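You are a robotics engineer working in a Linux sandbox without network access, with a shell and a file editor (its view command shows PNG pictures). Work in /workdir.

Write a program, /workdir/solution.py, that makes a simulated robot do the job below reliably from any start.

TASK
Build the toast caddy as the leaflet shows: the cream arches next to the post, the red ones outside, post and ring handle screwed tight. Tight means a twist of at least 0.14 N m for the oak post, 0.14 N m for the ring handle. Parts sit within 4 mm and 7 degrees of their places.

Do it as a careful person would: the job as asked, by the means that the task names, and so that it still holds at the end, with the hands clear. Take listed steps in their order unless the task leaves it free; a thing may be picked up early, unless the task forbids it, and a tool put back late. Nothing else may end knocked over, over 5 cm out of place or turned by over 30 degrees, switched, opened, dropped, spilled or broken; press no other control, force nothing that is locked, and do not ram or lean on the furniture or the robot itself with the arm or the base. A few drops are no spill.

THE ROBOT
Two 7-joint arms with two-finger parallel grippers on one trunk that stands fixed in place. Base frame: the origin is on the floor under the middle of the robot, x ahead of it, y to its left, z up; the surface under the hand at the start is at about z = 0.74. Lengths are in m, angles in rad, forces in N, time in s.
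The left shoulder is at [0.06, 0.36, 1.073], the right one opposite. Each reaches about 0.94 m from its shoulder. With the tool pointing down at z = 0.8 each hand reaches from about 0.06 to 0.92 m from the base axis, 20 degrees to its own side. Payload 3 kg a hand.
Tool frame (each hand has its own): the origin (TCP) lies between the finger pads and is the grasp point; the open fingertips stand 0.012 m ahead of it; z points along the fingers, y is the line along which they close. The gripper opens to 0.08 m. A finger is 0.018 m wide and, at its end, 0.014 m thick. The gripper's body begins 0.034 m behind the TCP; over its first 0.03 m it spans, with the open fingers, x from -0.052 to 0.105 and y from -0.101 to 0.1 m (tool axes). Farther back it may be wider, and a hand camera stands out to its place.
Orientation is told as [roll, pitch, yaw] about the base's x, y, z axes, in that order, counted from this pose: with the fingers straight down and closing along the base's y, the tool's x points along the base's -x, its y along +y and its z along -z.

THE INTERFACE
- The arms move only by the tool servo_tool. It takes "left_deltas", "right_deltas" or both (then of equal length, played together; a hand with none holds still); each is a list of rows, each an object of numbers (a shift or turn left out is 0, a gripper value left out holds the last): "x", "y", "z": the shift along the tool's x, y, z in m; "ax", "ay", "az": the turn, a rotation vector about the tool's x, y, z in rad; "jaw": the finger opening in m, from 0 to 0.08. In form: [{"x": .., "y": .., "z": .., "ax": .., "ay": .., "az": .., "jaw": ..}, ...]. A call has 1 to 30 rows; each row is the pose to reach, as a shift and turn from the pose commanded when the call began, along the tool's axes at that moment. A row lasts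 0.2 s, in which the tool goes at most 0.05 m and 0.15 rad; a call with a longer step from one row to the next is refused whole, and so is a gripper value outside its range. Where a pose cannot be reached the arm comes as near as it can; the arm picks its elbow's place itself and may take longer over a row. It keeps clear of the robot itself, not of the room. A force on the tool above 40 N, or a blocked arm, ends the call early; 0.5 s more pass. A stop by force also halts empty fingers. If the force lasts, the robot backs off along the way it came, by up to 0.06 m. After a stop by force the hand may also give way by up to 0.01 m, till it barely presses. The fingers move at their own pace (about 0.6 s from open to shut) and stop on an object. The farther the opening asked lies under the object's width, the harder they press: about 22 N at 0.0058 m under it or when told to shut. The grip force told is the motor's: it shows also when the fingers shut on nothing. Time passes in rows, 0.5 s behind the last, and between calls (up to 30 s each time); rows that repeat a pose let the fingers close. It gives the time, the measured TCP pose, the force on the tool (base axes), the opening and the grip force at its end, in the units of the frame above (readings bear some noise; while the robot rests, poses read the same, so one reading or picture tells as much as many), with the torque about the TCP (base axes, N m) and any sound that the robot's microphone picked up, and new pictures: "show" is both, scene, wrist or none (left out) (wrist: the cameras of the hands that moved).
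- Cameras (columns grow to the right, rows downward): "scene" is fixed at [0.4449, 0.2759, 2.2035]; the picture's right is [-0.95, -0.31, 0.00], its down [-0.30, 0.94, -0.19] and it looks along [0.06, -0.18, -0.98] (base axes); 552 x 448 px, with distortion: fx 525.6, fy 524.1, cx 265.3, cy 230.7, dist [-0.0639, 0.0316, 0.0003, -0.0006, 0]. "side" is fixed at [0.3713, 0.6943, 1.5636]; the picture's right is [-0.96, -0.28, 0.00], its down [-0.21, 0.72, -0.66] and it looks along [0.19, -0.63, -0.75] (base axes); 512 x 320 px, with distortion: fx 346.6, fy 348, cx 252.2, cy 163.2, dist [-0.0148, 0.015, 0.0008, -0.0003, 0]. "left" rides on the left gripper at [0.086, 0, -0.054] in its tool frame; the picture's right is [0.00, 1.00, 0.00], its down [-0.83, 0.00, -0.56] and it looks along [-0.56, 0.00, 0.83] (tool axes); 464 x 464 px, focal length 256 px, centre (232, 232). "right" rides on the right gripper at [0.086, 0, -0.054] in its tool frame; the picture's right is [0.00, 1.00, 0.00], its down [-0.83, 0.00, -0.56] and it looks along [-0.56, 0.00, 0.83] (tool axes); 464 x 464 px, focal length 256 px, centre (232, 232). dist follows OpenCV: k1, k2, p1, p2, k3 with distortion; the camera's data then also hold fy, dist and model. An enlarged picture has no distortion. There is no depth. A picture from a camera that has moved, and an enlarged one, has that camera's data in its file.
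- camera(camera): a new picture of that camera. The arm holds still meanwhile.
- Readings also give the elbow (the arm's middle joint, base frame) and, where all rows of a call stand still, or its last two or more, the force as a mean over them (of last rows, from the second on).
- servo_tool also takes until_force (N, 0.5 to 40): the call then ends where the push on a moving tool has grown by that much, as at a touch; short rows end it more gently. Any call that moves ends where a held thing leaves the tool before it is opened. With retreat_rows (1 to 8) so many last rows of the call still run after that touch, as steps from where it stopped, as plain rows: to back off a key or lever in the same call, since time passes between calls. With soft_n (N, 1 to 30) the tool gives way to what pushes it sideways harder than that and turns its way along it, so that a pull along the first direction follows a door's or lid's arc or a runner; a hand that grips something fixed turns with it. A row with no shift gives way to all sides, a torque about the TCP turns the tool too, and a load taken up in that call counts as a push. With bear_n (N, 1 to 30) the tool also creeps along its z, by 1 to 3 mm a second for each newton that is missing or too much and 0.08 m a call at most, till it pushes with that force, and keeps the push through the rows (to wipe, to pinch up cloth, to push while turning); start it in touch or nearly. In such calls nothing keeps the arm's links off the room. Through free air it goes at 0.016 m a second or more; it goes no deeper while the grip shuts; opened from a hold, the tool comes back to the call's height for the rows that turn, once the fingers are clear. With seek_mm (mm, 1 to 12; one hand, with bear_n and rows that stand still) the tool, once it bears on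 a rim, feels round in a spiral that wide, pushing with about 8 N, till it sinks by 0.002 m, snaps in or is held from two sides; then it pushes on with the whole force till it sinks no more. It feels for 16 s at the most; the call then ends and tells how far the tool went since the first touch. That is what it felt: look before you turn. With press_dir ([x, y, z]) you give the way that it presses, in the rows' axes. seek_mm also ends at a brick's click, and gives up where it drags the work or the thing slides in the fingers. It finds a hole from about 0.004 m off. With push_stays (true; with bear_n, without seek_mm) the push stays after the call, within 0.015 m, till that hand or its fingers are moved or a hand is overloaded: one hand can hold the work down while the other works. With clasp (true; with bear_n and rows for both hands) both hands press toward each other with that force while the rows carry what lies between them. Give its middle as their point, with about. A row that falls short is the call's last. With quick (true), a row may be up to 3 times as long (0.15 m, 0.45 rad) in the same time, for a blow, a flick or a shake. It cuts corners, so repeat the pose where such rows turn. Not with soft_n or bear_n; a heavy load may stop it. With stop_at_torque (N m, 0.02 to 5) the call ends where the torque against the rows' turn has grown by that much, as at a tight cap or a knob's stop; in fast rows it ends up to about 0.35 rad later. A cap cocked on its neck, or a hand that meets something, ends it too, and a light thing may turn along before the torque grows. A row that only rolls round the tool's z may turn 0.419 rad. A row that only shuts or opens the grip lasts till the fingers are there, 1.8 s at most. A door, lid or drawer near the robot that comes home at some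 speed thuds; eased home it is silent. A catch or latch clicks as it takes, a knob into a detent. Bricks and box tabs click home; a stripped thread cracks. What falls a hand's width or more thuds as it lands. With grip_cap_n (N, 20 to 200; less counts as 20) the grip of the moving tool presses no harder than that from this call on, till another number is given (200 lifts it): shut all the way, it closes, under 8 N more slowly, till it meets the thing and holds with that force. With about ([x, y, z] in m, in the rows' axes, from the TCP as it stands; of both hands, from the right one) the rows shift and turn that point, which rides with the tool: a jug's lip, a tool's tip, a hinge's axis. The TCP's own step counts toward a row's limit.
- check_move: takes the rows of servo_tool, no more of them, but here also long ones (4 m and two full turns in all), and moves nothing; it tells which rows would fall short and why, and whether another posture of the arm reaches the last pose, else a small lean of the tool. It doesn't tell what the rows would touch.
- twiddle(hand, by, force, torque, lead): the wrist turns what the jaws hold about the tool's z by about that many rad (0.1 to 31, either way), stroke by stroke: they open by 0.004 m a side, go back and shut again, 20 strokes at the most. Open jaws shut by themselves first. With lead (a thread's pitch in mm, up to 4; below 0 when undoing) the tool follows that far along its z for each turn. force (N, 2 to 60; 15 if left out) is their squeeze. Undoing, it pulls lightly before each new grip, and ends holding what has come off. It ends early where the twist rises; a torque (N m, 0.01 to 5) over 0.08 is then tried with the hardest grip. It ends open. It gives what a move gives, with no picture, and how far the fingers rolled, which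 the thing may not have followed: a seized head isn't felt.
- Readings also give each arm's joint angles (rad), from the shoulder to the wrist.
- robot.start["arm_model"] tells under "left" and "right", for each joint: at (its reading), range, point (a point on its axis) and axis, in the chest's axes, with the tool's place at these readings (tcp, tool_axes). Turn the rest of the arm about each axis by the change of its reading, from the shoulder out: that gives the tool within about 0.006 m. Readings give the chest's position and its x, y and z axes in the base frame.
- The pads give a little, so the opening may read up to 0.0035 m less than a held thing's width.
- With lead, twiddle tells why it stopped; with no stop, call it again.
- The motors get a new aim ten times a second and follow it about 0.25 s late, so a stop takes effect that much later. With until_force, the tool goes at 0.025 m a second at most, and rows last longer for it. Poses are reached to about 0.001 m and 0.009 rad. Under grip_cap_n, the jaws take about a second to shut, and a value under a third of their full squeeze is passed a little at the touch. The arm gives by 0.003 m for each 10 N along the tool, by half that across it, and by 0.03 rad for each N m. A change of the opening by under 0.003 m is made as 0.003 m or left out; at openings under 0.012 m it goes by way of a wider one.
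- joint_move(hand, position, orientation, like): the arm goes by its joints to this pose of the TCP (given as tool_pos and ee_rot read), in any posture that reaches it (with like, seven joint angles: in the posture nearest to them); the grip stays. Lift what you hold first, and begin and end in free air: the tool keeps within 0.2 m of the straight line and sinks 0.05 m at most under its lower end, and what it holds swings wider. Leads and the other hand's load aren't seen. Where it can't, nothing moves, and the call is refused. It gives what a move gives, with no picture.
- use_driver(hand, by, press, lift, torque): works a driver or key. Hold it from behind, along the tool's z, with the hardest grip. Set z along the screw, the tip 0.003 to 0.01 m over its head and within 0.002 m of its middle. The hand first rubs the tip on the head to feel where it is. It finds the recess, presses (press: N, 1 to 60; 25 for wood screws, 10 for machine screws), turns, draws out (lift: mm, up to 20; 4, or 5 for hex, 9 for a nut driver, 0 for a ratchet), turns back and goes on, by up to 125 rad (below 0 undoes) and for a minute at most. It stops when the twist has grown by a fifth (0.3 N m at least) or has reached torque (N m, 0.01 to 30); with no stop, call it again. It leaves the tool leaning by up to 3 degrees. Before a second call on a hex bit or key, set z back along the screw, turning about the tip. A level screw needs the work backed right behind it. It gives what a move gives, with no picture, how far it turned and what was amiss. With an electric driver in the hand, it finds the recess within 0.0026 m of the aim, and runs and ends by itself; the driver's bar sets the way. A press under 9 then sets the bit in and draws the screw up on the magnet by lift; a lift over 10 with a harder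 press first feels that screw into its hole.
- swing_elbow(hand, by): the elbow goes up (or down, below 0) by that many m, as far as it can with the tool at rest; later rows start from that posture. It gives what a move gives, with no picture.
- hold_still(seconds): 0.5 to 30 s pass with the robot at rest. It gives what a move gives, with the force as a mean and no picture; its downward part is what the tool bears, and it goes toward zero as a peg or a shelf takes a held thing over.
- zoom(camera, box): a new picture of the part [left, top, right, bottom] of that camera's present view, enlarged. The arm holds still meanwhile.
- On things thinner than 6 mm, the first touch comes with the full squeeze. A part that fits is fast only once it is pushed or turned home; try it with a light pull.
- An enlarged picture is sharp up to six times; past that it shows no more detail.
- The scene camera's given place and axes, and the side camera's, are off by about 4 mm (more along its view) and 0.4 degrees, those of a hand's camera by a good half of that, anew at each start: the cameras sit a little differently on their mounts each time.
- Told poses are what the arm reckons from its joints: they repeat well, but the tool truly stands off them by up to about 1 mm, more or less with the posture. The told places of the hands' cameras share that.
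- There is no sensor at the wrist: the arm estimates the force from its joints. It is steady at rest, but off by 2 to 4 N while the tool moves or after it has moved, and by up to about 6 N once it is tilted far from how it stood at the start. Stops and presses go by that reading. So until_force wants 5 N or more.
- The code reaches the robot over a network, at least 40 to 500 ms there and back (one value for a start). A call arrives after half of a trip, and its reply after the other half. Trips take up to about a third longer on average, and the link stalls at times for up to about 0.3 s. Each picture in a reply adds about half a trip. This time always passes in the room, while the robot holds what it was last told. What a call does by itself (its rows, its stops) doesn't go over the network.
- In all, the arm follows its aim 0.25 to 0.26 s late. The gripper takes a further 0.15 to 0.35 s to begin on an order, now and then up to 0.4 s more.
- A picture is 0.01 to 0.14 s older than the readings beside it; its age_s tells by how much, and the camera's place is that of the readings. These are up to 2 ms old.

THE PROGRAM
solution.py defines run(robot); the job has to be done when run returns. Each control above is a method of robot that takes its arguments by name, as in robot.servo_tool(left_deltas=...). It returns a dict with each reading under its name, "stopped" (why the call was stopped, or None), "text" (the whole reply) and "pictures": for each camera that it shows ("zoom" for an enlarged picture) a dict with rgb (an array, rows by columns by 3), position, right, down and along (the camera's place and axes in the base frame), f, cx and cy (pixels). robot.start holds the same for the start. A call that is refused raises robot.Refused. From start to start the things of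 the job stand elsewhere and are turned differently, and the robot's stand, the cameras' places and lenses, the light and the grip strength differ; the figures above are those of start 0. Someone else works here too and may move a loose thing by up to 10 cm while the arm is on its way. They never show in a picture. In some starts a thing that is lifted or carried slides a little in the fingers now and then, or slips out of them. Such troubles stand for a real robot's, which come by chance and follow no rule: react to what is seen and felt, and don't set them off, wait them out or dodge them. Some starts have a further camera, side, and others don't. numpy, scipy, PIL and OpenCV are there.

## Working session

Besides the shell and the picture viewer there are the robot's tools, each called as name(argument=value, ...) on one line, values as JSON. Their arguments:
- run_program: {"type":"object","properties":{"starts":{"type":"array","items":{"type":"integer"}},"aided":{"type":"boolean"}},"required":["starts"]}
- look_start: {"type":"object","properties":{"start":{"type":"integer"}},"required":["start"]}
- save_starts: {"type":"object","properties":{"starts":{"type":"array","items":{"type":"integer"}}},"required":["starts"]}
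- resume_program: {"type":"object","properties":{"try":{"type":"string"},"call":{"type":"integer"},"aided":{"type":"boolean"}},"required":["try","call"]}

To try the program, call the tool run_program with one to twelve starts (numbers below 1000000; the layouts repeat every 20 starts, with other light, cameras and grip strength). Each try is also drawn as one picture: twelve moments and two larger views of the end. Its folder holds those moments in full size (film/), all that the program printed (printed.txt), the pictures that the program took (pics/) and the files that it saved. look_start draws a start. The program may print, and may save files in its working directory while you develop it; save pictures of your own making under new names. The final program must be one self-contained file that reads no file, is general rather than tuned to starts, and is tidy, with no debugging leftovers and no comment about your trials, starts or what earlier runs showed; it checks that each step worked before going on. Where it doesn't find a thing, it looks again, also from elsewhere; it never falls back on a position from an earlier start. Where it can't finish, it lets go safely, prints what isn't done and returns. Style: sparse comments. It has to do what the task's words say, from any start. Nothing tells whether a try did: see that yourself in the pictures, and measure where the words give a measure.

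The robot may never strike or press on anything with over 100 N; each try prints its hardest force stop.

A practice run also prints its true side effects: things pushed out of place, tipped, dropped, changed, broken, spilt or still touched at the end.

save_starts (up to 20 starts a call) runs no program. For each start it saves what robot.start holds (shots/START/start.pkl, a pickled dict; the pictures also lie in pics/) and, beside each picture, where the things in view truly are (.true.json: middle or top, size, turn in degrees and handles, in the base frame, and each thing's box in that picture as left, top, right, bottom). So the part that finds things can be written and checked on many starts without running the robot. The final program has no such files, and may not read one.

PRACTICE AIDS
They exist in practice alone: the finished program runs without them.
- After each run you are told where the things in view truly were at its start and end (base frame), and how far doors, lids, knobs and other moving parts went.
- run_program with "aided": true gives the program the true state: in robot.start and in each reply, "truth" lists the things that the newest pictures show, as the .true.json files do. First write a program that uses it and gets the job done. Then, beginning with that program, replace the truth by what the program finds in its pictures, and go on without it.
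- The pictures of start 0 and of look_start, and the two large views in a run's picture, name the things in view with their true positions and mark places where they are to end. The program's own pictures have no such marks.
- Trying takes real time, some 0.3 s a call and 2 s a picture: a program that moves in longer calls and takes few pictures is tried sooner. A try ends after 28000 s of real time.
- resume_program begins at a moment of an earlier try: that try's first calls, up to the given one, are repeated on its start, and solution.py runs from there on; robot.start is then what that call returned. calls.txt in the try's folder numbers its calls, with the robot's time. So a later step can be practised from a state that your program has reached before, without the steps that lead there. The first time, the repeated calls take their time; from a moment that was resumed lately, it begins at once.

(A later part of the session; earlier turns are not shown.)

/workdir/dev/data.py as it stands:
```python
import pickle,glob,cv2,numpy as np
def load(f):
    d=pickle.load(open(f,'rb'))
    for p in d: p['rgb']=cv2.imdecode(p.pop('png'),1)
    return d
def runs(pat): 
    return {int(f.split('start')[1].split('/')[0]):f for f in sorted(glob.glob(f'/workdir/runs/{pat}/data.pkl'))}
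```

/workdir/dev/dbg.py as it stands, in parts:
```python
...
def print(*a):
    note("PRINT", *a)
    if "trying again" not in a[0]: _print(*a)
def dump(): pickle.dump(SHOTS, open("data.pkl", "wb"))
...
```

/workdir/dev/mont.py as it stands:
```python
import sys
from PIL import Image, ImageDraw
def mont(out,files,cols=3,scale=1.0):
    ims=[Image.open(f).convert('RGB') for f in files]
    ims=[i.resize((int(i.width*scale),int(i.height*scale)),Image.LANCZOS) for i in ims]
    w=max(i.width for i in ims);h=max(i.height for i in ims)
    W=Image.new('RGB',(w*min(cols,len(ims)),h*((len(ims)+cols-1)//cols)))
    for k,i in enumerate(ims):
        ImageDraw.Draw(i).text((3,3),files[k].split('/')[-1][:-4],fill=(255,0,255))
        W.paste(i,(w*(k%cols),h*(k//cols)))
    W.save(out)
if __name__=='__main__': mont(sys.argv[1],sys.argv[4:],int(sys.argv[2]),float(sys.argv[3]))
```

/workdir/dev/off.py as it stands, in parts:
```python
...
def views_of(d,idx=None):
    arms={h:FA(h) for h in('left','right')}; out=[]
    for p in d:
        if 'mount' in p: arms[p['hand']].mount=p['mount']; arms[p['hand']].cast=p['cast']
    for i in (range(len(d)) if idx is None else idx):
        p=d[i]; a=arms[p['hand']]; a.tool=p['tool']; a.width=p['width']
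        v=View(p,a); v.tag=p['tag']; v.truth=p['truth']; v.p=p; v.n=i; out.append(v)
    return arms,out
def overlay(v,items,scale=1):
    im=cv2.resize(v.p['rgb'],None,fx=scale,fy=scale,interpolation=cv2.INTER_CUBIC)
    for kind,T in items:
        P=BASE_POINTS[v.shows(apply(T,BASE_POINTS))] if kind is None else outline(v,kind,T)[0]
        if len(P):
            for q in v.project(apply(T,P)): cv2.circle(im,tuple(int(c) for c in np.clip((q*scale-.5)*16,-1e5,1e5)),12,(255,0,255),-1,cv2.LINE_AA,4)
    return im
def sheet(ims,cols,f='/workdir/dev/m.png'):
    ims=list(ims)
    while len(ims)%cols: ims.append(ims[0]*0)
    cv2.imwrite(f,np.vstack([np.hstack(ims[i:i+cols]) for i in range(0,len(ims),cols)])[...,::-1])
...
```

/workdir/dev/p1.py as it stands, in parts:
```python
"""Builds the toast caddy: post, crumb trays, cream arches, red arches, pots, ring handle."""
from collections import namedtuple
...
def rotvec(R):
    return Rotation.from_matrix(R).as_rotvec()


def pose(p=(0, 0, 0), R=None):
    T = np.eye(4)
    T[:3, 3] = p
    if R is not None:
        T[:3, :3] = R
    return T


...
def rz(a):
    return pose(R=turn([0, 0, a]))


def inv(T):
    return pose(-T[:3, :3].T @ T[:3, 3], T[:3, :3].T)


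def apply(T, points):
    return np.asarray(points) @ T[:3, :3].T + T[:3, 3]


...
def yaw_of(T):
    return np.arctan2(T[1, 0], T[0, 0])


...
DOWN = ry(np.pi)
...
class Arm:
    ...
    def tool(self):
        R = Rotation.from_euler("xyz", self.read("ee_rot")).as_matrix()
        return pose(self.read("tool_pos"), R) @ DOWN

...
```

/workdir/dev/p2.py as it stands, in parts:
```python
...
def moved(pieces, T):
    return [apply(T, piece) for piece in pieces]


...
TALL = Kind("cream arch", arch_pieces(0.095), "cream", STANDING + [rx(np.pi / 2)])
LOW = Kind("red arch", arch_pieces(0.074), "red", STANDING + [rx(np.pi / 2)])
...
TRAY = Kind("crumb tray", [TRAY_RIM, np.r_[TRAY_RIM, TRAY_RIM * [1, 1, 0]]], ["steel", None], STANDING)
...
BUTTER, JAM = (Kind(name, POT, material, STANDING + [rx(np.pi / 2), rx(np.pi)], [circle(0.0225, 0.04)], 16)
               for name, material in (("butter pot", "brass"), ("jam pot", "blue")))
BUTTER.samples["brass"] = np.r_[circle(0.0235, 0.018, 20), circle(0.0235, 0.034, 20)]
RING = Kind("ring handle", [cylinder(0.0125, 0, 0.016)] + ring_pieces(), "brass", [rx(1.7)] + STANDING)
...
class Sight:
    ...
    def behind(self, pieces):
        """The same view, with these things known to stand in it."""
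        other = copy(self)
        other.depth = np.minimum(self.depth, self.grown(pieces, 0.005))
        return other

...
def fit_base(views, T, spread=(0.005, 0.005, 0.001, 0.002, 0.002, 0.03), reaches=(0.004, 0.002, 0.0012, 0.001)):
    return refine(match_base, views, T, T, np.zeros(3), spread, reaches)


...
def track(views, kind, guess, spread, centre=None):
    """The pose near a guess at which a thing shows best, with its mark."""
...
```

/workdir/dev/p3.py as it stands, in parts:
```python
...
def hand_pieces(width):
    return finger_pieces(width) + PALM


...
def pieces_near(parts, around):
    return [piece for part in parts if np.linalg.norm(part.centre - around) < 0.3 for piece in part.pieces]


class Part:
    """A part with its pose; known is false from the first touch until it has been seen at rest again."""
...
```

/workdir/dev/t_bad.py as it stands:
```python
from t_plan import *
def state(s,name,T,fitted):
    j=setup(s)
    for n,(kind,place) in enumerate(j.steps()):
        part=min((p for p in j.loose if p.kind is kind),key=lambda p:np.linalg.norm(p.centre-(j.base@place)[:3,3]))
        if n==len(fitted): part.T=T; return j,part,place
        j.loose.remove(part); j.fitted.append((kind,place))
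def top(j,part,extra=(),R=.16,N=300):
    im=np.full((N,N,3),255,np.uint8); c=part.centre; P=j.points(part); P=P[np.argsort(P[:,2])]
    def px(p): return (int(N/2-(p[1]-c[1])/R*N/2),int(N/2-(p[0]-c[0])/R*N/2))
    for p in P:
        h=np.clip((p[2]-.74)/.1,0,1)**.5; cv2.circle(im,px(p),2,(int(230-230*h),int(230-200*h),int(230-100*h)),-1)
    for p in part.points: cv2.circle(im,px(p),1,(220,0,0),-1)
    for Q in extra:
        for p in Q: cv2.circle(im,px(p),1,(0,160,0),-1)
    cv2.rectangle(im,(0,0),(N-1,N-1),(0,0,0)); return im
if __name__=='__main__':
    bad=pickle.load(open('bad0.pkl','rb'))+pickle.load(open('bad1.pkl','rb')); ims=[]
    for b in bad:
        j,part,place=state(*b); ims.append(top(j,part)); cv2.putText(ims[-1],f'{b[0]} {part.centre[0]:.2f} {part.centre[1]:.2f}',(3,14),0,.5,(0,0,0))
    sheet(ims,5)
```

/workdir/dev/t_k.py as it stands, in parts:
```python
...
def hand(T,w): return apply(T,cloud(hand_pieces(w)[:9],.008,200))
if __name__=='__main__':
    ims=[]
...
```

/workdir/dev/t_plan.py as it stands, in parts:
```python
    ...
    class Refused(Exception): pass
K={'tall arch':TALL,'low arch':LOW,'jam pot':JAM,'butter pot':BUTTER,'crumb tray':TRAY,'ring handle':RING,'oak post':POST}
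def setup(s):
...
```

```bash
cd /workdir/dev && python - <<'E'
from t_k import *
d=load('/workdir/runs/024_start101/data.pkl')
for n in (48,50,52,54,56,60,62,65,71,79,82,86,88):
    p=d[n]; tr=[t for t in p['truth'] if 'tray' in t['name']]; b=[t for t in p['truth'] if 'base' in t['name']]
    t=max(tr,key=lambda t:t['centre'][2]); 
    L=inv(p['tool'])
    print(n,p['hand'],'tray in tool',np.round(apply(L,t['centre'])*1e3,1),'tilt',t['tilt'],'yaw',t['yaw'],'tool z',np.round(p['tool'][:3,2],3),'toolyaw',round(np.degrees(yaw_of(p['tool'])),1),'w',p['width'], b[0]['centre'] if b else None,b[0]['yaw'] if b else None, t['centre'])
import glob
fs=[glob.glob(f'/workdir/runs/024_start101/o{l:03d}_{n}.jpg')[0] for l,n in ((86,48),(86,49),(90,50),(90,51),(94,52),(94,53))]
print(fs)
E
ls ../runs/024_start101 | grep -E '^o0(8[4-9]|9[0-6])'
```

```text
48 left tray in tool [-13.8   0.5   8.4] tilt 1 yaw -73.0 tool z [-0.    0.01 -1.  ] toolyaw 106.7 w 0.0452 [0.552, -0.029, 0.755] 107.0 [0.531, 0.043, 0.799]
50 left tray in tool [-14.6  -0.7   7.7] tilt 1 yaw -74.0 tool z [-0.   -0.02 -1.  ] toolyaw 106.4 w 0.0452 [0.552, -0.029, 0.755] 107.0 [0.53, 0.04, 0.798]
52 left tray in tool [-15.1   0.2   8.5] tilt 4 yaw -74.0 tool z [-0.02  0.06 -1.  ] toolyaw 105.6 w 0.0452 [0.552, -0.029, 0.755] 107.0 [0.533, 0.041, 0.8]
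54 left tray in tool [-14.    0.6   7.9] tilt 5 yaw -75.0 tool z [-0.03  0.07 -1.  ] toolyaw 104.6 w 0.0452 [0.552, -0.029, 0.755] 107.0 [0.531, 0.042, 0.801]
56 left tray in tool [-14.5   0.4   8.1] tilt 5 yaw -76.0 tool z [-0.03  0.07 -1.  ] toolyaw 104.0 w 0.0452 [0.552, -0.029, 0.755] 107.0 [0.533, 0.042, 0.801]
60 left tray in tool [-14.6  -0.6   8.7] tilt 5 yaw -77.0 tool z [-0.04  0.08 -1.  ] toolyaw 103.1 w 0.0452 [0.552, -0.029, 0.755] 107.0 [0.531, 0.043, 0.801]
62 left tray in tool [-14.1  -0.3   8.6] tilt 6 yaw -77.0 tool z [-0.05  0.09 -0.99] toolyaw 102.6 w 0.0452 [0.552, -0.029, 0.755] 107.0 [0.534, 0.042, 0.801]
65 left tray in tool [-13.7  -0.    8.6] tilt 5 yaw -77.0 tool z [-0.04  0.08 -1.  ] toolyaw 103.0 w 0.0452 [0.552, -0.029, 0.755] 107.0 [0.532, 0.042, 0.801]
71 left tray in tool [-14.   -0.2   8.8] tilt 5 yaw -77.0 tool z [-0.04  0.08 -1.  ] toolyaw 102.6 w 0.0452 [0.552, -0.029, 0.755] 106.0 [0.532, 0.042, 0.801]
79 left tray in tool [-14.4  -0.3   8.3] tilt 5 yaw -77.0 tool z [-0.04  0.08 -1.  ] toolyaw 102.6 w 0.0452 [0.552, -0.029, 0.755] 106.0 [0.536, 0.041, 0.801]
82 left tray in tool [-14.4   0.2   8.3] tilt 5 yaw -77.0 tool z [-0.04  0.08 -1.  ] toolyaw 103.1 w 0.0452 [0.552, -0.029, 0.755] 106.0 [0.534, 0.042, 0.801]
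86 left tray in tool [-15.2  -0.3   8.3] tilt 5 yaw -77.0 tool z [-0.03  0.09 -1.  ] toolyaw 103.4 w 0.0452 [0.553, -0.029, 0.755] 106.0 [0.535, 0.041, 0.802]
88 left tray in tool [-15.3  -0.1  54.4] tilt 2 yaw -75.0 tool z [-0.04  0.09 -0.99] toolyaw 103.4 w 0.0488 [0.553, -0.029, 0.755] 106.0 [0.533, 0.043, 0.761]
o085_48.jpg
o086_49.jpg
o087_48.jpg
o087_49.jpg
o089_50.jpg
o090_51.jpg
o091_50.jpg
o091_51.jpg
o093_52.jpg
o094_53.jpg
o095_52.jpg
o095_53.jpgTraceback (most recent call last):
  File "<stdin>", line 9, in <module>
IndexError: list index out of range
```

```bash
cd /workdir/runs/024_start101 && python ../../dev/mont.py /workdir/dev/m.png 3 1.2 o087_48.jpg o091_50.jpg o111_60.jpg o087_49.jpg o091_51.jpg o111_61.jpg 2>&1 | tail -3; ls | grep -E '_(60|61).jpg'
```

```text
o109_60.jpg
o110_61.jpg
o111_60.jpg
o111_61.jpg
```

View /workdir/dev/m.png

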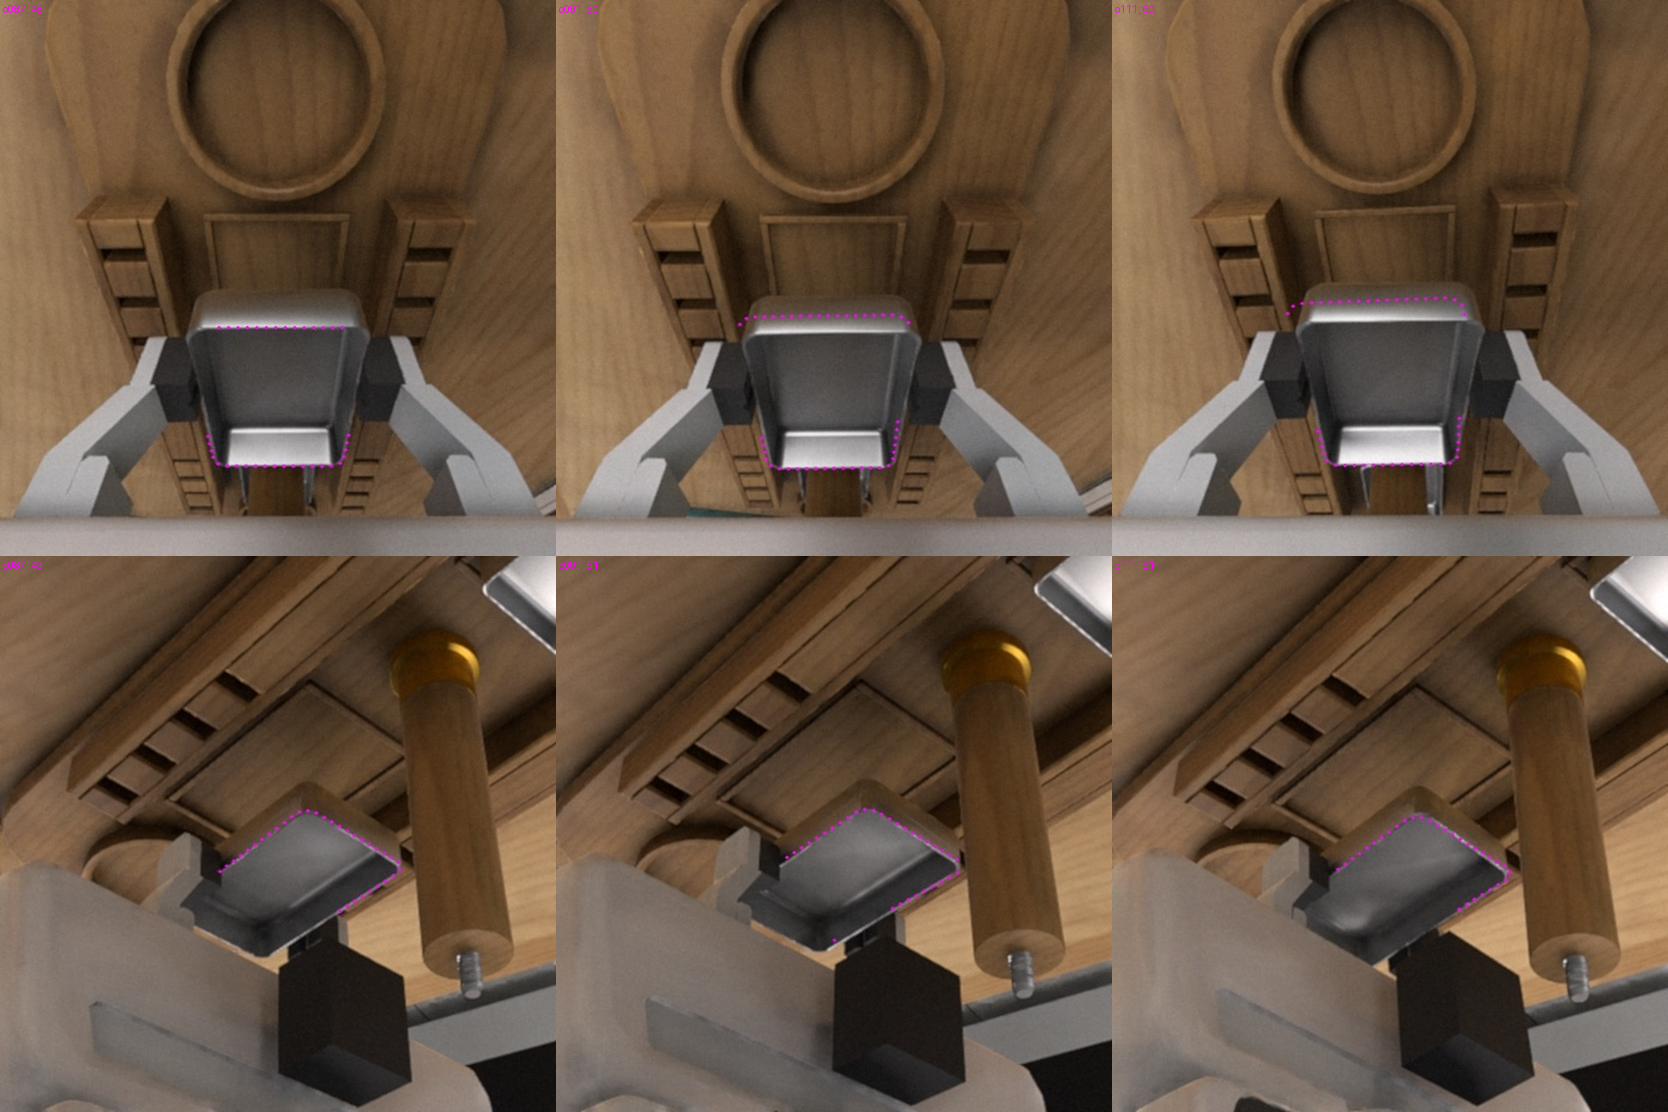

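```bash
cd /workdir/dev && sed -n 296,372p p2.py
```

```text
def match_thing(view, kind, T, reach):
    points, normals, materials = outline(view, kind, T)
    if len(points) < 6:
        return None
    uv, offsets, reach = probe(view, apply(T, points), normals, reach)
    response = np.sqrt(np.linalg.norm(slope(view.rgb, uv, normals), axis=2) / 60)
    for material in set(materials) - {""}:
        own, mask = materials == material, view.mask(material)
        inner, outer = (sum(sample(mask, uv[own] + s * d * normals[own, None]) for d in (1.5, 3)) / 2 for s in (-1, 1))
        response[own] *= (0.1 + 0.9 * inner) * (1 - (0.4 if material == "wood" else 0.85) * outer)
    found, strength = strongest(response * sample(view.free, uv), offsets, reach)
    return Match(view, points, normals, uv[:, len(offsets) // 2], found, np.clip(strength / 0.4, 0, 1) ** 2)


def match_base(view, T, reach):
    world = apply(T, BASE_POINTS)
    uv = view.project(world)
    keep = view.shows(world)
    if keep.sum() < 10:
        return None
    inward = BASE_INWARD[keep] @ T[:3, :3].T
    normals = unit(view.project(world[keep] + 1e-3 * np.cross(inward, UP)) - uv[keep]) @ [[0, -1], [1, 0]]
    normals *= np.sign((normals * (view.project(world[keep] + 1e-3 * inward) - uv[keep])).sum(1))[:, None]
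    uv, offsets, reach = probe(view, world[keep], normals, reach)
    response = np.maximum(slope(view.rgb.mean(2), uv, normals), 0) * sample(view.free, uv)
    response *= sample(view.mask("wood"), uv + 2.5 * normals[:, None])
    found, strength = strongest(response, offsets, reach)
    return Match(view, BASE_POINTS[keep], normals, uv[:, len(offsets) // 2], found, np.clip(strength / 25, 0, 1))


def nudged(T, centre, step):
    return T @ pose(centre + step[:3], turn(step[3:])) @ pose(-centre)


def refine(matcher, views, T, guess, centre, spread, reaches):
    """Fit a pose to edges; spread is how far each freedom (own axes) may be from the guess. Gives the share that fits."""
    D = pose(-centre) @ inv(guess) @ T @ pose(centre)
    x, spread, share = np.r_[D[:3, 3], rotvec(D[:3, :3])], np.array(spread), 0.0
    for reach in reaches:
        matches = [m for m in (matcher(v, nudged(guess, centre, x), reach) for v in views) if m]
        if not matches:
            return T, 0.0
        pixel = np.concatenate([m.view.scale(apply(T, m.points)) for m in matches])
        noise = np.maximum(0.5 * pixel, max(reach / 5, 2e-4))
        weight = np.concatenate([m.weight * min(1, 40 / len(m.weight)) for m in matches])

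        def misses(x):
            trial = nudged(guess, centre, x)
            return np.concatenate([m.misses(trial) for m in matches])

        r = misses(x)
        J = np.array([(misses(x + 1e-5 * e) - r) / 1e-5 for e in np.eye(6)]).T
        step = np.zeros(6)
        for k in range(6):
            w = weight / noise ** 2 / (1 + ((r + J @ step) / (noise * max(1.5, 5 - k))) ** 2) ** 2
            step = -np.linalg.solve((J.T * w) @ J + np.diag(spread ** -2.0), (J.T * w) @ r + x / spread ** 2)
        x = x + step
        strong = np.concatenate([m.weight for m in matches]) > 0.3
        share = np.sum(strong & (np.abs(r + J @ step) < np.maximum(1.2 * pixel, 7e-4))) / max(len(r), 25)
    return nudged(guess, centre, x), share


def fit_base(views, T, spread=(0.005, 0.005, 0.001, 0.002, 0.002, 0.03), reaches=(0.004, 0.002, 0.0012, 0.001)):
    return refine(match_base, views, T, T, np.zeros(3), spread, reaches)


def fit_thing(views, kind, T, spread, reaches=(0.006, 0.004, 0.002, 0.0012), guess=None, centre=None):
    return refine(lambda view, T, reach: match_thing(view, kind, T, reach), views, T, T if guess is None else guess,
                  kind.centre if centre is None else centre, spread, reaches)


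def find_base(views):
    """Correlate the base's edges with the pictures, laid flat at the height of each."""
    cell = 0.002
    xs, ys = np.arange(0.15, 1.0, cell), np.arange(-0.55, 0.55, cell)
    grid = np.stack(np.meshgrid(xs, ys, indexing="ij"), -1)
```

```bash
cd /workdir/dev && sed -n 195,258p ../runs/024_start103/log.txt | grep -v anchor | cut -c1-170; ls ../runs | tr '\n' ' '
```

```text
194 t712   vantage 93 0.53 0.53
197 t717 held 0.85 slid [-0.8 -1.3 1.0] [-13.1 -4.7 -2.3] at [-1 -1 45] [-14.7 -2.7 -9.1] #100 #101
198 t725 lowered -2.0 [0.36 -0.07 0.47] [1.4 7.3 0.0] True
201 t728 check 0.66 [0.36 -0.62 0.95] [2 4 -3140]
202 t728 FITTED red arch
203 t733 chose left red arch [363 412 784] 3.1 2 0.005 [40 0 64] [-0.56 0.02 -0.83]
204 t733   vantage 84 0.82 0.82
205 t738 see 0.67 [0.8 -3.7 -4.5] 1.5 #104
206 t743 see 0.72 [1.8 3.4 2.1] 0.55 #104 #105
207 t748 grip 0.0042 0.86 None
208 t759   base [2.0 0.7 1.0] 0.26 0.74
209 t764   vantage 85 0.57 0.57
212 t770 held 0.95 slid [0.78 -0.94 0.39] [-5.5 6.2 -0.6] at [0 -0 44] [-7.8 4.2 -0.8] #107 #108
213 t772 lowered 8.0 [-0 1 37] [0.5 7.2 -0.4] True
216 t773 held 0.94 slid [-0.50 -0.43 0.42] [-2.5 -10.2 -0.8] at [-0 -0 44] [-2.4 -3.2 1.7] #109 #110
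217 t776 lowered 8.0 [-0 0 38] [-2.4 -2.2 1.7] True
220 t776 held 0.96 slid [-0.36 0.65 -0.08] [7 25 -2] at [-0 0 43] [4 22 -3] #111 #112
221 t779 lowered 8.0 [-1 1 36] [48 2 -4] True
224 t780 held 0.9 slid [-0.34 -0.16 0.56] [2.9 10.0 0.7] at [-0 1 44] [51 10 -3] #113 #114
225 t782 lowered 8.0 [-0 -1 37] [47 0 5] True
228 t783 held 0.86 slid [-0.20 0.55 -0.20] [1.5 -5.4 -1.2] at [0 0 43] [49 -7 6] #115 #116
229 t786 lowered 8.0 [-1 0 38] [-1.1 8.0 -3.1] True
232 t786 held 0.94 slid [0.07 -0.35 -0.23] [-2.1 7.7 -0.1] at [-1 -0 43] [-2.8 13.6 -1.9] #117 #118
233 t789 lowered 8.0 [0 1 37] [-41 -5 -2] True
236 t790 held 0.91 slid [-0.45 0.17 -0.07] [-1.5 0.6 0.7] at [0 0 44] [-42 -4 -7] #119 #120
237 t793 lowered 8.0 [-1 -0 36] [38 0 3] True
240 t794 held 0.85 slid [0.20 -0.67 0.30] [-2.4 -10.4 -1.0] at [0 -0 44] [35 -12 4] #121 #122
241 t799 lowered 8.0 [0.1 0.4 14.0] [42 7 -3] True
242 t800 PRINT the red arch does not go in; trying again
243 t807   base [-0.16 -0.22 0.56] 0.21 0.95
244 t812   vantage 82 0.58 0.58
247 t818 held 0.87 slid [0.14 0.18 -0.34] [-1.8 0.2 2.9] at [1 1 43] [-0.03 -0.76 -0.06] #124 #125
248 t824 lowered 8.0 [-0.2 0.0 8.0] [-0.03 -0.76 -0.06] False
251 t827 check 0.7 [-0.82 -0.75 0.38] [-14 69 -1]
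252 t827 FITTED red arch
253 t833 chose left red arch [363 341 782] 3.2 2 0.005 [40 0 64] [-0.56 -0.01 -0.83]
254 t833     no reach left [474 534 1016] [-0.14 -0.25 -0.96] 0.39 left hand would fall short: row 6, 7, 8, 9, 10 (row 6: joint 5, 6 at its end (1 is at the shoulder); sh
255 t833   vantage 74 0.8 0.81
256 t840 see 0.65 [-0.8 -3.3 -2.9] 2.1 #128
257 t846 see 0.72 [3.1 3.5 2.9] 0.96 #128 #129
002_start0 003_start0 004_start0 005_start20 005_start21 005_start22 005_start23 005_start24 005_start25 005_start26 005_start27 005_start28 005_start29 006_start0 007_start0 008_start0 009_start0 009_start21 010_start0 011_start0 011_start21 012_start0 012_start21 012_start22 012_start28 013_start22 013_start30 013_start31 013_start32 013_start33 013_start34 014_start22 014_start30 014_start31 014_start33 014_start34 014_start36 014_start38 014_start39 015_start21 015_start24 015_start26 015_start29 016_start20 016_start22 016_start23 016_start25 016_start27 016_start28 017_start22 018_start23 018_start25 018_start27 018_start28 018_start30 018_start34 018_start35 018_start37 019_start40 019_start42 019_start43 019_start45 019_start47 019_start48 019_start50 019_start51 019_start52 019_start53 019_start56 019_start58 020_start51 021_start51 022_start40 022_start41 022_start44 022_start46 022_start49 022_start51 022_start52 022_start54 022_start55 022_start57 022_start58 022_start59 023_start42 023_start43 023_start44 023_start45 023_start47 023_start48 023_start50 023_start53 023_start56 023_start57 023_start58 023_start59 024_start100 024_start101 024_start102 024_start103 024_start105 024_start106 024_start107 024_start109 024_start48 024_start53 024_start57 024_start58 
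```

```bash
cd /workdir/runs/024_start103 && python ../../dev/mont.py /workdir/dev/m.png 3 1.0 o212_107.jpg o212_108.jpg o240_122.jpg o247_124.jpg o247_125.jpg o240_121.jpg; grep -n "" calls.txt | awk -F: '$1>430 && $1<470' | cut -c1-200
```

```text
431:431 770.2 s zoom
432:432 770.5 s zoom
433:433 772.4 s servo_tool
434:434 773.2 s servo_tool
435:435 773.4 s zoom
436:436 773.7 s zoom
437:437 775.5 s servo_tool
438:438 776.4 s servo_tool
439:439 776.6 s zoom
440:440 776.8 s zoom
441:441 779.0 s servo_tool
442:442 779.9 s servo_tool
443:443 780.0 s zoom
444:444 780.3 s zoom
445:445 782.3 s servo_tool
446:446 783.1 s servo_tool
447:447 783.3 s zoom
448:448 783.6 s zoom
449:449 785.6 s servo_tool
450:450 786.5 s servo_tool
451:451 786.6 s zoom
452:452 786.9 s zoom
453:453 789.0 s servo_tool
454:454 789.9 s servo_tool
455:455 790.0 s zoom
456:456 790.3 s zoom
457:457 792.6 s servo_tool
458:458 793.5 s servo_tool
459:459 793.8 s zoom
460:460 794.0 s zoom
461:461 796.2 s servo_tool
462:462 798.9 s servo_tool
463:463 800.2 s servo_tool
464:464 805.0 s servo_tool
465:465 805.2 s check_move
466:466 806.9 s servo_tool
467:467 807.1 s zoom
468:468 811.5 s servo_tool
469:469 813.0 s check_move
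```

View /workdir/dev/m.png

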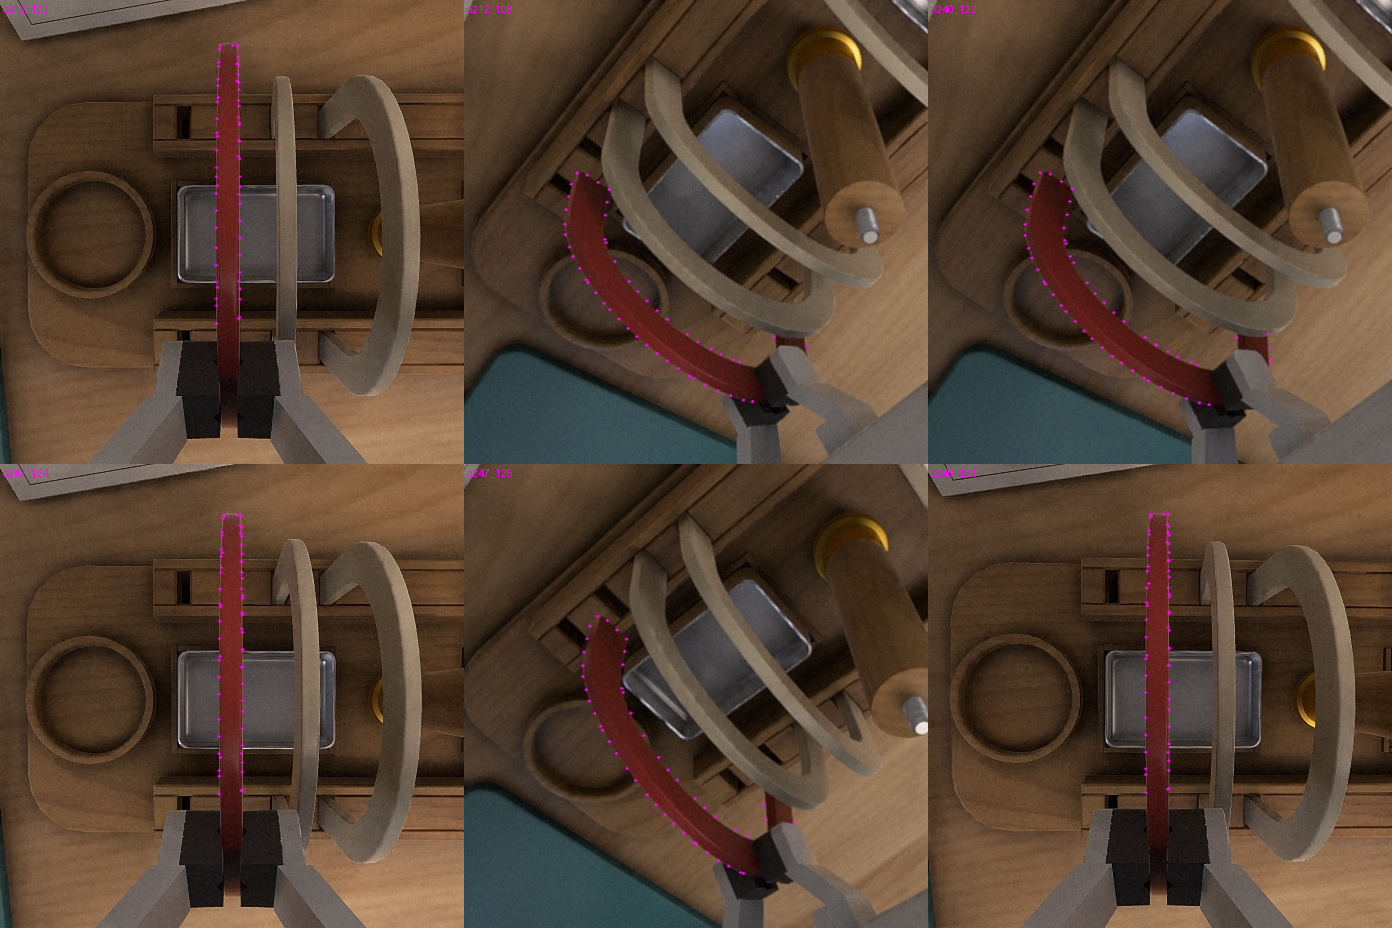

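```bash
cd /workdir/dev && cat > t_st.py <<'E'
import re,glob,sys,collections,numpy as np
np.set_printoptions(suppress=True,precision=1,linewidth=170)
pat=sys.argv[1:] or ['019','022','023','024']
tries=collections.defaultdict(list); slid=collections.defaultdict(list); odd=[]
for p in pat:
  for f in sorted(glob.glob(f'/workdir/runs/{p}_start*/log.txt')):
    cur=[];held=[]
    for l in open(f):
        w=l.split()
        if len(w)<3: continue
        if w[2]=='chose': cur=[];held=[]
        if w[2]=='held': held.append([float(x) for x in ' '.join(re.findall(r'\[([^]]*)\]',l)[:2]).split()]+[float(w[3])])
        if w[2]=='lowered': cur.append(float(re.findall(r'\[([^]]*)\]',l)[0].split()[2]))
        if w[2]=='FITTED' and cur:
            k=w[3]; tries[k].append(len(cur)); slid[k].append(held[0])
            if len(cur)>2: odd.append((f.split('/')[3],w[0],k,cur[:9]))
            cur=[];held=[]
for k in tries: print(k,sorted(collections.Counter(tries[k]).items()),'slid 50/90/99%',*np.percentile(np.abs(slid[k]),[50,90,99],axis=0)[:,:6],sep='  ')
for o in odd: print(o)
E
python t_st.py
```

```text
oak  [(1, 48)]  slid 50/90/99%  [1.1 0.6 1.4 2.8 8.2 0.5]  [ 2.3  1.2  2.4  8.1 15.2  1. ]  [ 2.9  2.1  5.3 12.  28.8  1.5]
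crumb  [(1, 82), (2, 6), (3, 3), (19, 1)]  slid 50/90/99%  [ 0.9  0.7  0.7  6.4 14.8  3.8]  [ 2.1  1.6  1.6 13.2 48.  11. ]  [ 3.2  2.2  2.6 17.9 74.  14. ]
cream  [(1, 174), (2, 5), (3, 1), (5, 2), (8, 1)]  slid 50/90/99%  [ 1.6  0.9  0.6  6.  16.3  3. ]  [ 4.5  1.8  2.2 12.2 44.8  6.9]  [ 8.7  3.1  5.2 23.  81.6 10.2]
red  [(1, 160), (2, 8), (3, 1), (5, 2), (8, 1), (9, 1), (20, 1)]  slid 50/90/99%  [ 1.6  0.7  1.1  8.  17.1  3. ]  [ 3.8  1.8  2.3 15.2 49.7  7.4]  [  5.9   2.5   3.8  19.1 100.5  11.3]
butter  [(1, 40), (3, 1), (6, 1)]  slid 50/90/99%  [ 1.8  0.4  0.7  4.8 13.1  0.7]  [ 3.3  1.2  1.2 15.1 27.8  1.8]  [ 3.7  1.5  1.9 21.  35.9  2.7]
jam  [(1, 33), (2, 3), (3, 3), (5, 2)]  slid 50/90/99%  [ 2.   0.5  0.7  4.  40.   0. ]  [ 4.1  1.2  1.9  8.  56.   1. ]  [ 5.6  1.8  3.2 12.1 67.8  2.2]
ring  [(1, 39)]  slid 50/90/99%  [ 1.   0.9  1.5  9.2 26.   5.2]  [ 3.2  2.   3.9 31.2 66.8 10. ]  [  4.2   3.5   5.4  43.8 108.1  12.6]
('019_start40', '153', 'red', [31.0, 17.7, 7.2])
('019_start40', '236', 'jam', [7.2, 6.2, 2.2])
('019_start45', '120', 'cream', [11.7, 12.2, 11.4, 20.0, 11.7, 21.0, 21.0, 10.9])
('019_start45', '252', 'jam', [6.9, 6.1, 5.2])
('019_start47', '263', 'jam', [5.6, 6.7, 6.6, 7.9, 2.0])
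('019_start48', '227', 'butter', [5.7, 6.5, 5.8, 7.5, 7.5, 1.3])
('019_start53', '207', 'red', [33.0, 34.0, 33.0, 32.0, 7.2])
('022_start40', '279', 'jam', [5.7, 6.0, 4.9])
('022_start59', '251', 'cream', [11.9, 18.9, 20.0, 19.8, 9.7])
('023_start48', '114', 'cream', [19.3, 21.0, 21.0, 21.0, 2.9])
('023_start57', '101', 'crumb', [2.9, 3.3, 1.4])
('023_start58', '259', 'red', [33.0, 33.0, 33.0, 32.0, 33.0, 33.0, 32.0, 32.0, 32.0])
('024_start101', '171', 'crumb', [3.3, 11.4, 2.7, 11.2, 3.7, 2.9, 12.3, 2.5, 8.3])
('024_start102', '102', 'crumb', [2.7, 3.6, -0.0])
('024_start103', '172', 'cream', [15.3, 15.9, 0.8])
('024_start103', '252', 'red', [37.0, 38.0, 36.0, 37.0, 38.0, 37.0, 36.0, 14.0, 8.0])
('024_start105', '282', 'jam', [5.9, 6.4, 8.0, 8.2, 2.7])
('024_start106', '271', 'red', [15.6, 15.6, 16.3, 17.6, 0.18])
('024_start48', '55', 'crumb', [3.0, 2.7, 0.31])
('024_start57', '305', 'red', [33.0, 33.0, 19.4, 19.5, 17.2, 19.9, 20.0, 8.0])
('024_start58', '261', 'butter', [5.8, 7.0, 0.9])
```

```bash
cd /workdir/dev && cat > t_held.py <<'E'
from t_k import *
import off
NM={'crumb':('crumb tray',TRAY),'jam':('jam pot',JAM),'butter':('butter pot',BUTTER),'cream':('tall arch',TALL),'red':('low arch',LOW),'ring':('ring handle',RING)}
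def tpose(t,k):
    Y=rz(np.radians(t['yaw']))
    if k in (TALL,LOW): Y=Y@rz(np.pi/2)
    return pose(t['centre'])@Y@pose(-k.centre)
def cases(names,pats=('024','023','022')):
    out=[]
    for p in pats:
      for f in sorted(glob.glob(f'/workdir/runs/{p}_start*/log.txt')):
        kind=None; got=[]
        for l in open(f):
            w=l.split()
            if len(w)<3: continue
            if w[2]=='chose': kind=w[4]; n=0
            if w[2]=='held' and kind in names:
                n+=1
                if n<=2: got.append((kind,w[0],n,[int(x) for x in re.findall(r'#(\d+)',l)]))
        if not got: continue
        d=pickle.load(open(f.replace('log.txt','data.pkl'),'rb'))
        for kind,line,n,ids in got:
            ps=[dict(d[i]) for i in ids]
            for q in ps: q['rgb']=cv2.imdecode(q['png'],1)
            out.append((f.split('/')[3],line,n,kind,ps))
    return out
def evaluate(c,seed,rot=0.07):
    run,line,n,kind,ps=c; name,k=NM[kind]; rng=np.random.default_rng(seed)
    vs=views_of(ps)[1]; tr=ps[1]['truth']+ps[0]['truth']; tool=ps[0]['tool']
    b=next((t for t in tr if 'base' in t['name']),None); me=[t for t in tr if t['name']==name]
    if b is None or not me: return None
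    me=min(me,key=lambda t:np.linalg.norm(t['centre']-tool[:3,3]))
    if me['tilt']>1: return None
    base=pose(np.array(b['centre'])-[0,0,.015])@rz(np.radians(b['yaw'])); T0=tpose(me,k)
    others=[Part(K[t['name']],tpose(t,K[t['name']])) for t in ps[1]['truth'] if t['name'] in K and np.linalg.norm(np.array(t['centre'])-me['centre'])>.003 and t['tilt']<10]
    part=Part(k,T0); blocking=pieces_near(others,part.centre)
    vs=[v.behind(moved(hand_pieces(p['width']),p['tool'])) for v,p in zip(vs,ps[::-1])]
    B=None
    for v in vs:
        T,share=fit_base([v.behind(blocking+part.pieces)],base if B is None else B,(0.003,0.003,0.001,0.002,0.002,0.01))
        if share<.3: return None
        if B is None: B=T
        else: v.lens=B@inv(T)@v.lens
    vs=[v.behind(blocking) for v in vs]
    T0=B@inv(base)@T0
    grip=inv(tool)@T0
    if len(k.spins)>2: T0=T0@rz(yaw_of(inv(T0)@tool@inv(DOWN))); grip=inv(tool)@T0
    closing=np.abs(grip[1,:3])>.7
    spread=np.r_[np.where(closing,.001,.004),np.where(closing,rot,.008)]
    guess=T0@pose(rng.normal(0,1,3)*np.where(closing,.0005,.0012))
    mark,T=track(vs,k,guess,spread,inv(grip)[:3,3])
    D=inv(T0)@T
    return mark,D[:3,3]*1e3,rotvec(D[:3,:3])*1e3,vs,T
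def report(C,**kw):
    R=[(c[:3],evaluate(c,s,**kw)) for c in C for s in (0,1)]; R=[(c,r) for c,r in R if r]
    A=np.array([np.r_[r[1],r[2],r[0]] for c,r in R])
    print(len(A),'mean',A.mean(0),'sd',A.std(0),'\n  90/99',*np.percentile(np.abs(A[:,:6]),[90,99],axis=0),'mark 1/10%',np.percentile(A[:,6],[1,10]),flush=True)
    return R
if __name__=='__main__':
    for n in sys.argv[1:]:
        C=cases([n]); pickle.dump(C,open(f'H{n}.pkl','wb')); print(n); R=report(C)
        print([(c,round(r[2][1])) for c,r in R if abs(r[2][1])>55])
E
(timeout 550 python t_held.py crumb > a.txt 2>&1 & timeout 550 python t_held.py jam butter > b.txt 2>&1; wait); cat a.txt b.txt
```

```text
jam
56 mean [-1.04 -0.71  0.72  1.82 32.07 -0.1   0.63] sd [ 0.89  1.02  0.44  4.62 15.38  0.36  0.09] 
  90/99 [ 2.32  1.8   1.24  7.31 50.61  0.56] [ 2.88  2.66  1.69  9.84 58.12  0.73] mark 1/10% [0.43 0.52]
[(('024_start107', '282', 1), 58), (('024_start107', '282', 1), 58)]
butter
56 mean [-0.78 -0.02  0.2  -0.64  8.59  0.18  0.72] sd [ 0.83  0.95  0.46  8.46 14.26  1.12  0.1 ] 
  90/99 [ 1.76  1.58  0.8  13.16 29.92  1.86] [ 2.4   2.3   1.18 20.12 33.34  2.77] mark 1/10% [0.52 0.6 ]
[]
```

```bash
cd /workdir/dev && cat a.txt; ls -la H*.pkl; free -g | head -2; python - <<'E'
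from t_held import *
C=pickle.load(open('Hjam.pkl','rb')); ims=[]
for c in C[:12]:
    r=evaluate(c,0)
    if r and len(ims)<6: print(c[:3],r[:3]); ims+=[cv2.resize(overlay(v,[(JAM,r[4])],2),(700,700))[100:700,50:650] for v in r[3]]
sheet(ims[0::2]+ims[1::2],3)
E
```

```text
-rw-r--r-- 1 agent agent  58335022 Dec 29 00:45 Hbutter.pkl
-rw-r--r-- 1 agent agent 149502355 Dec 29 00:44 Hcrumb.pkl
-rw-r--r-- 1 agent agent  65540304 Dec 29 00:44 Hjam.pkl
               total        used        free      shared  buff/cache   available
Mem:               3           0           3           0           0           3
('024_start100', '296', 1) (np.float64(0.7212470723367987), array([ 0.16, -1.74,  0.75]), array([ 4.59, 18.7 ,  0.25]))
('024_start101', '332', 1) (np.float64(0.5345279971758524), array([-2.88, -0.34,  1.69]), array([-2.24, 52.95, -0.6 ]))
('024_start102', '285', 1) (np.float64(0.6855436920100807), array([-1.8 ,  0.07,  0.97]), array([-0.3 , 37.95,  0.18]))
```

View /workdir/dev/m.png

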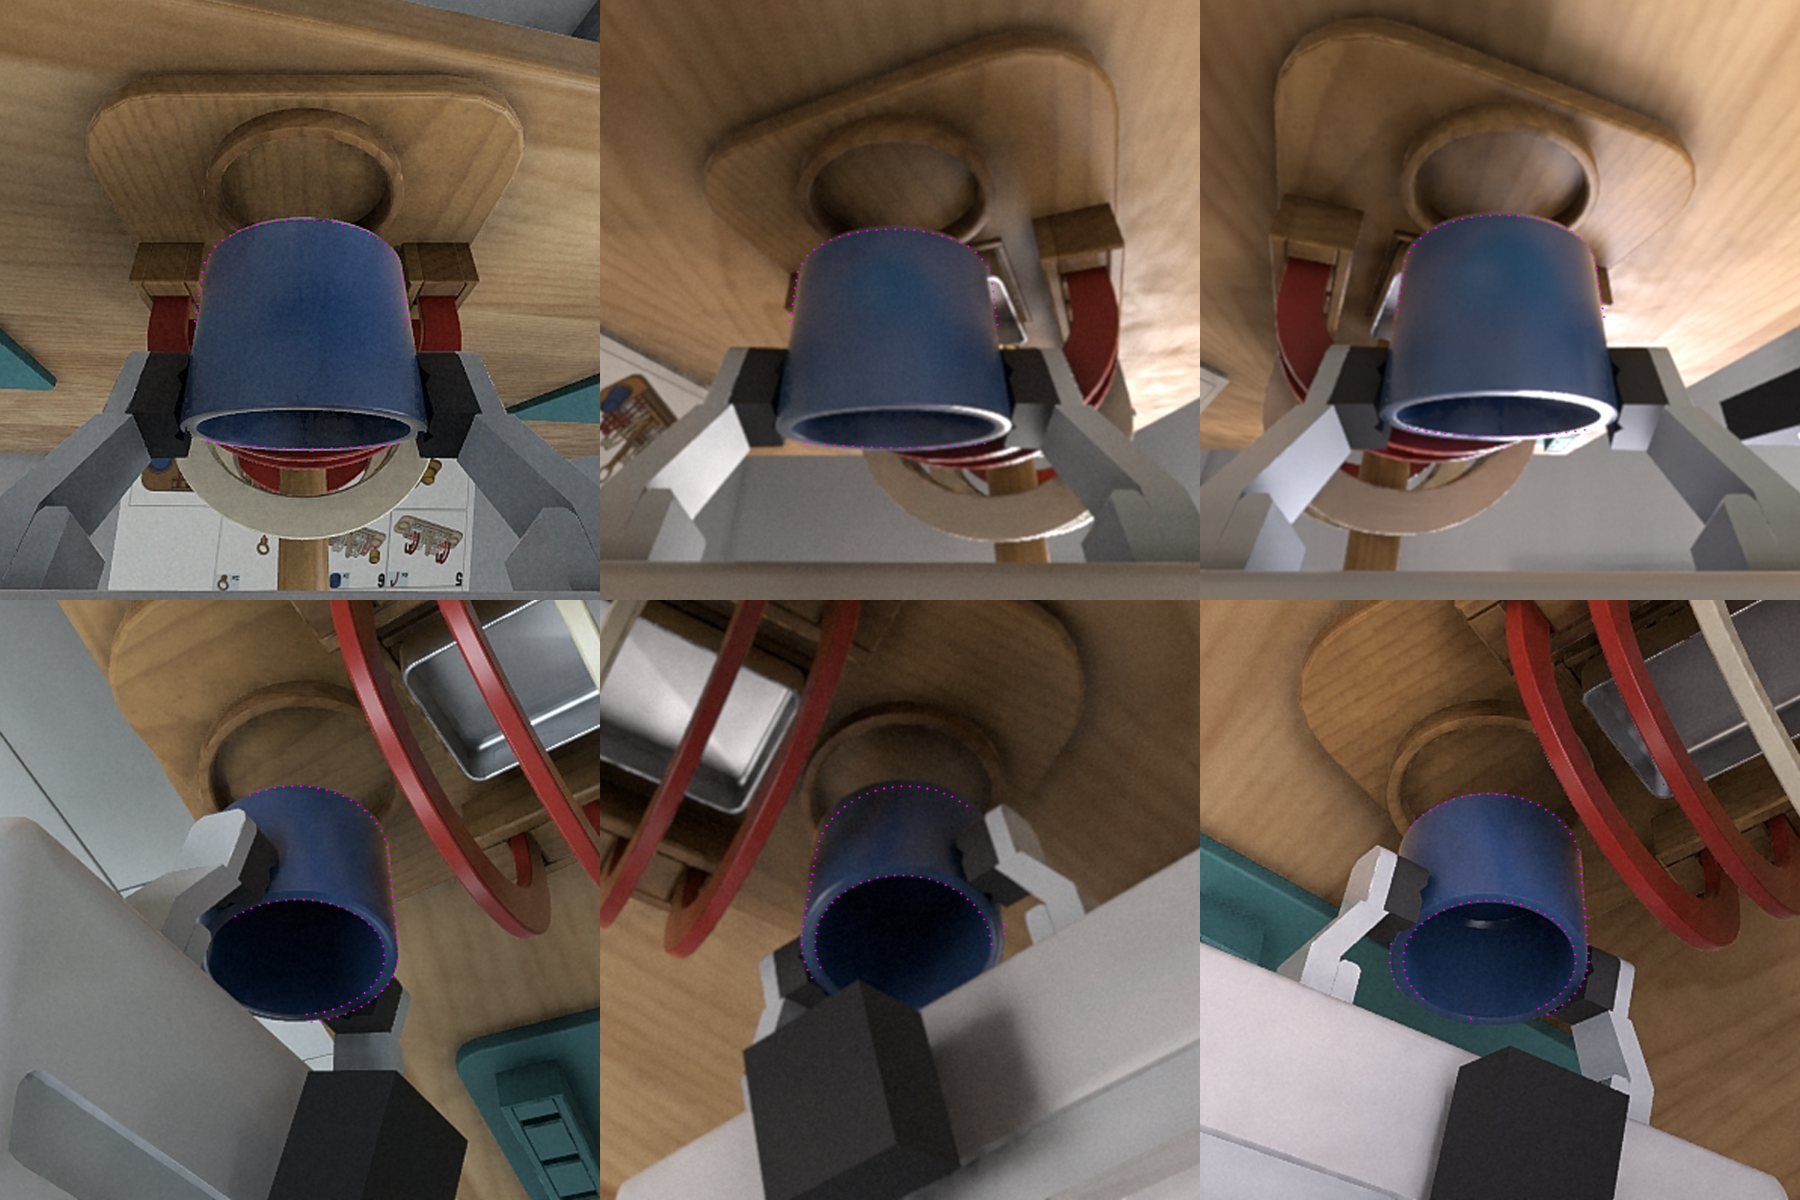

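```bash
cd /workdir/dev && cat > t_h2.py <<'E'
from t_held import *
C=pickle.load(open(f'H{sys.argv[1]}.pkl','rb'))
for rot in map(float,sys.argv[2:]):
    print('rot',rot); R=report(C,rot=rot); print('  ',[(c,round(r[2][1])) for c,r in R if abs(r[2][1])>55][:12],flush=True)
E
(timeout 550 python t_h2.py crumb 0.07 0.02 > a.txt 2>&1 & timeout 550 python t_h2.py jam 0.02 0.01 > b.txt 2>&1; wait); cat a.txt b.txt
```

```text
rot 0.02
56 mean [-0.81 -0.7   0.63  2.02 26.17 -0.1   0.64] sd [ 0.85  0.99  0.44  4.05 14.17  0.43  0.08] 
  90/99 [ 1.74  1.81  1.22  6.65 46.44  0.66] [ 2.68  2.68  1.63  8.28 51.96  1.03] mark 1/10% [0.42 0.53]
   []
rot 0.01
56 mean [-0.54 -0.78  0.4   1.73 12.58  0.03  0.63] sd [0.62 0.98 0.5  4.55 9.65 0.41 0.08] 
  90/99 [ 1.3   2.    1.15  8.11 26.29  0.72] [ 1.76  2.61  1.29  9.43 28.36  0.84] mark 1/10% [0.45 0.52]
   []
```

```bash
cd /workdir/dev && time python -X faulthandler -u t_h2.py crumb 0.07 2>&1 | tail -20; echo rc $?
```

```text
rot 0.07
142 mean [-0.01  0.07 -0.21  0.4   2.34  0.77  0.82] sd [ 0.58  0.58  0.76  7.62 24.6   6.56  0.09] 
  90/99 [ 0.97  0.92  1.26 12.53 39.17 10.93] [ 1.48  1.41  1.95 17.65 61.91 15.16] mark 1/10% [0.62 0.72]
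   [(('024_start103', '46', 2), 58), (('024_start103', '46', 2), 58), (('024_start107', '95', 1), 55), (('024_start107', '95', 1), 55), (('023_start45', '56', 1), 61), (('023_start47', '71', 1), -62), (('023_start47', '71', 1), -62), (('022_start49', '57', 1), 73)]
rc 0
real	0m30.141s
user	0m23.783s
sys	0m4.629s
```

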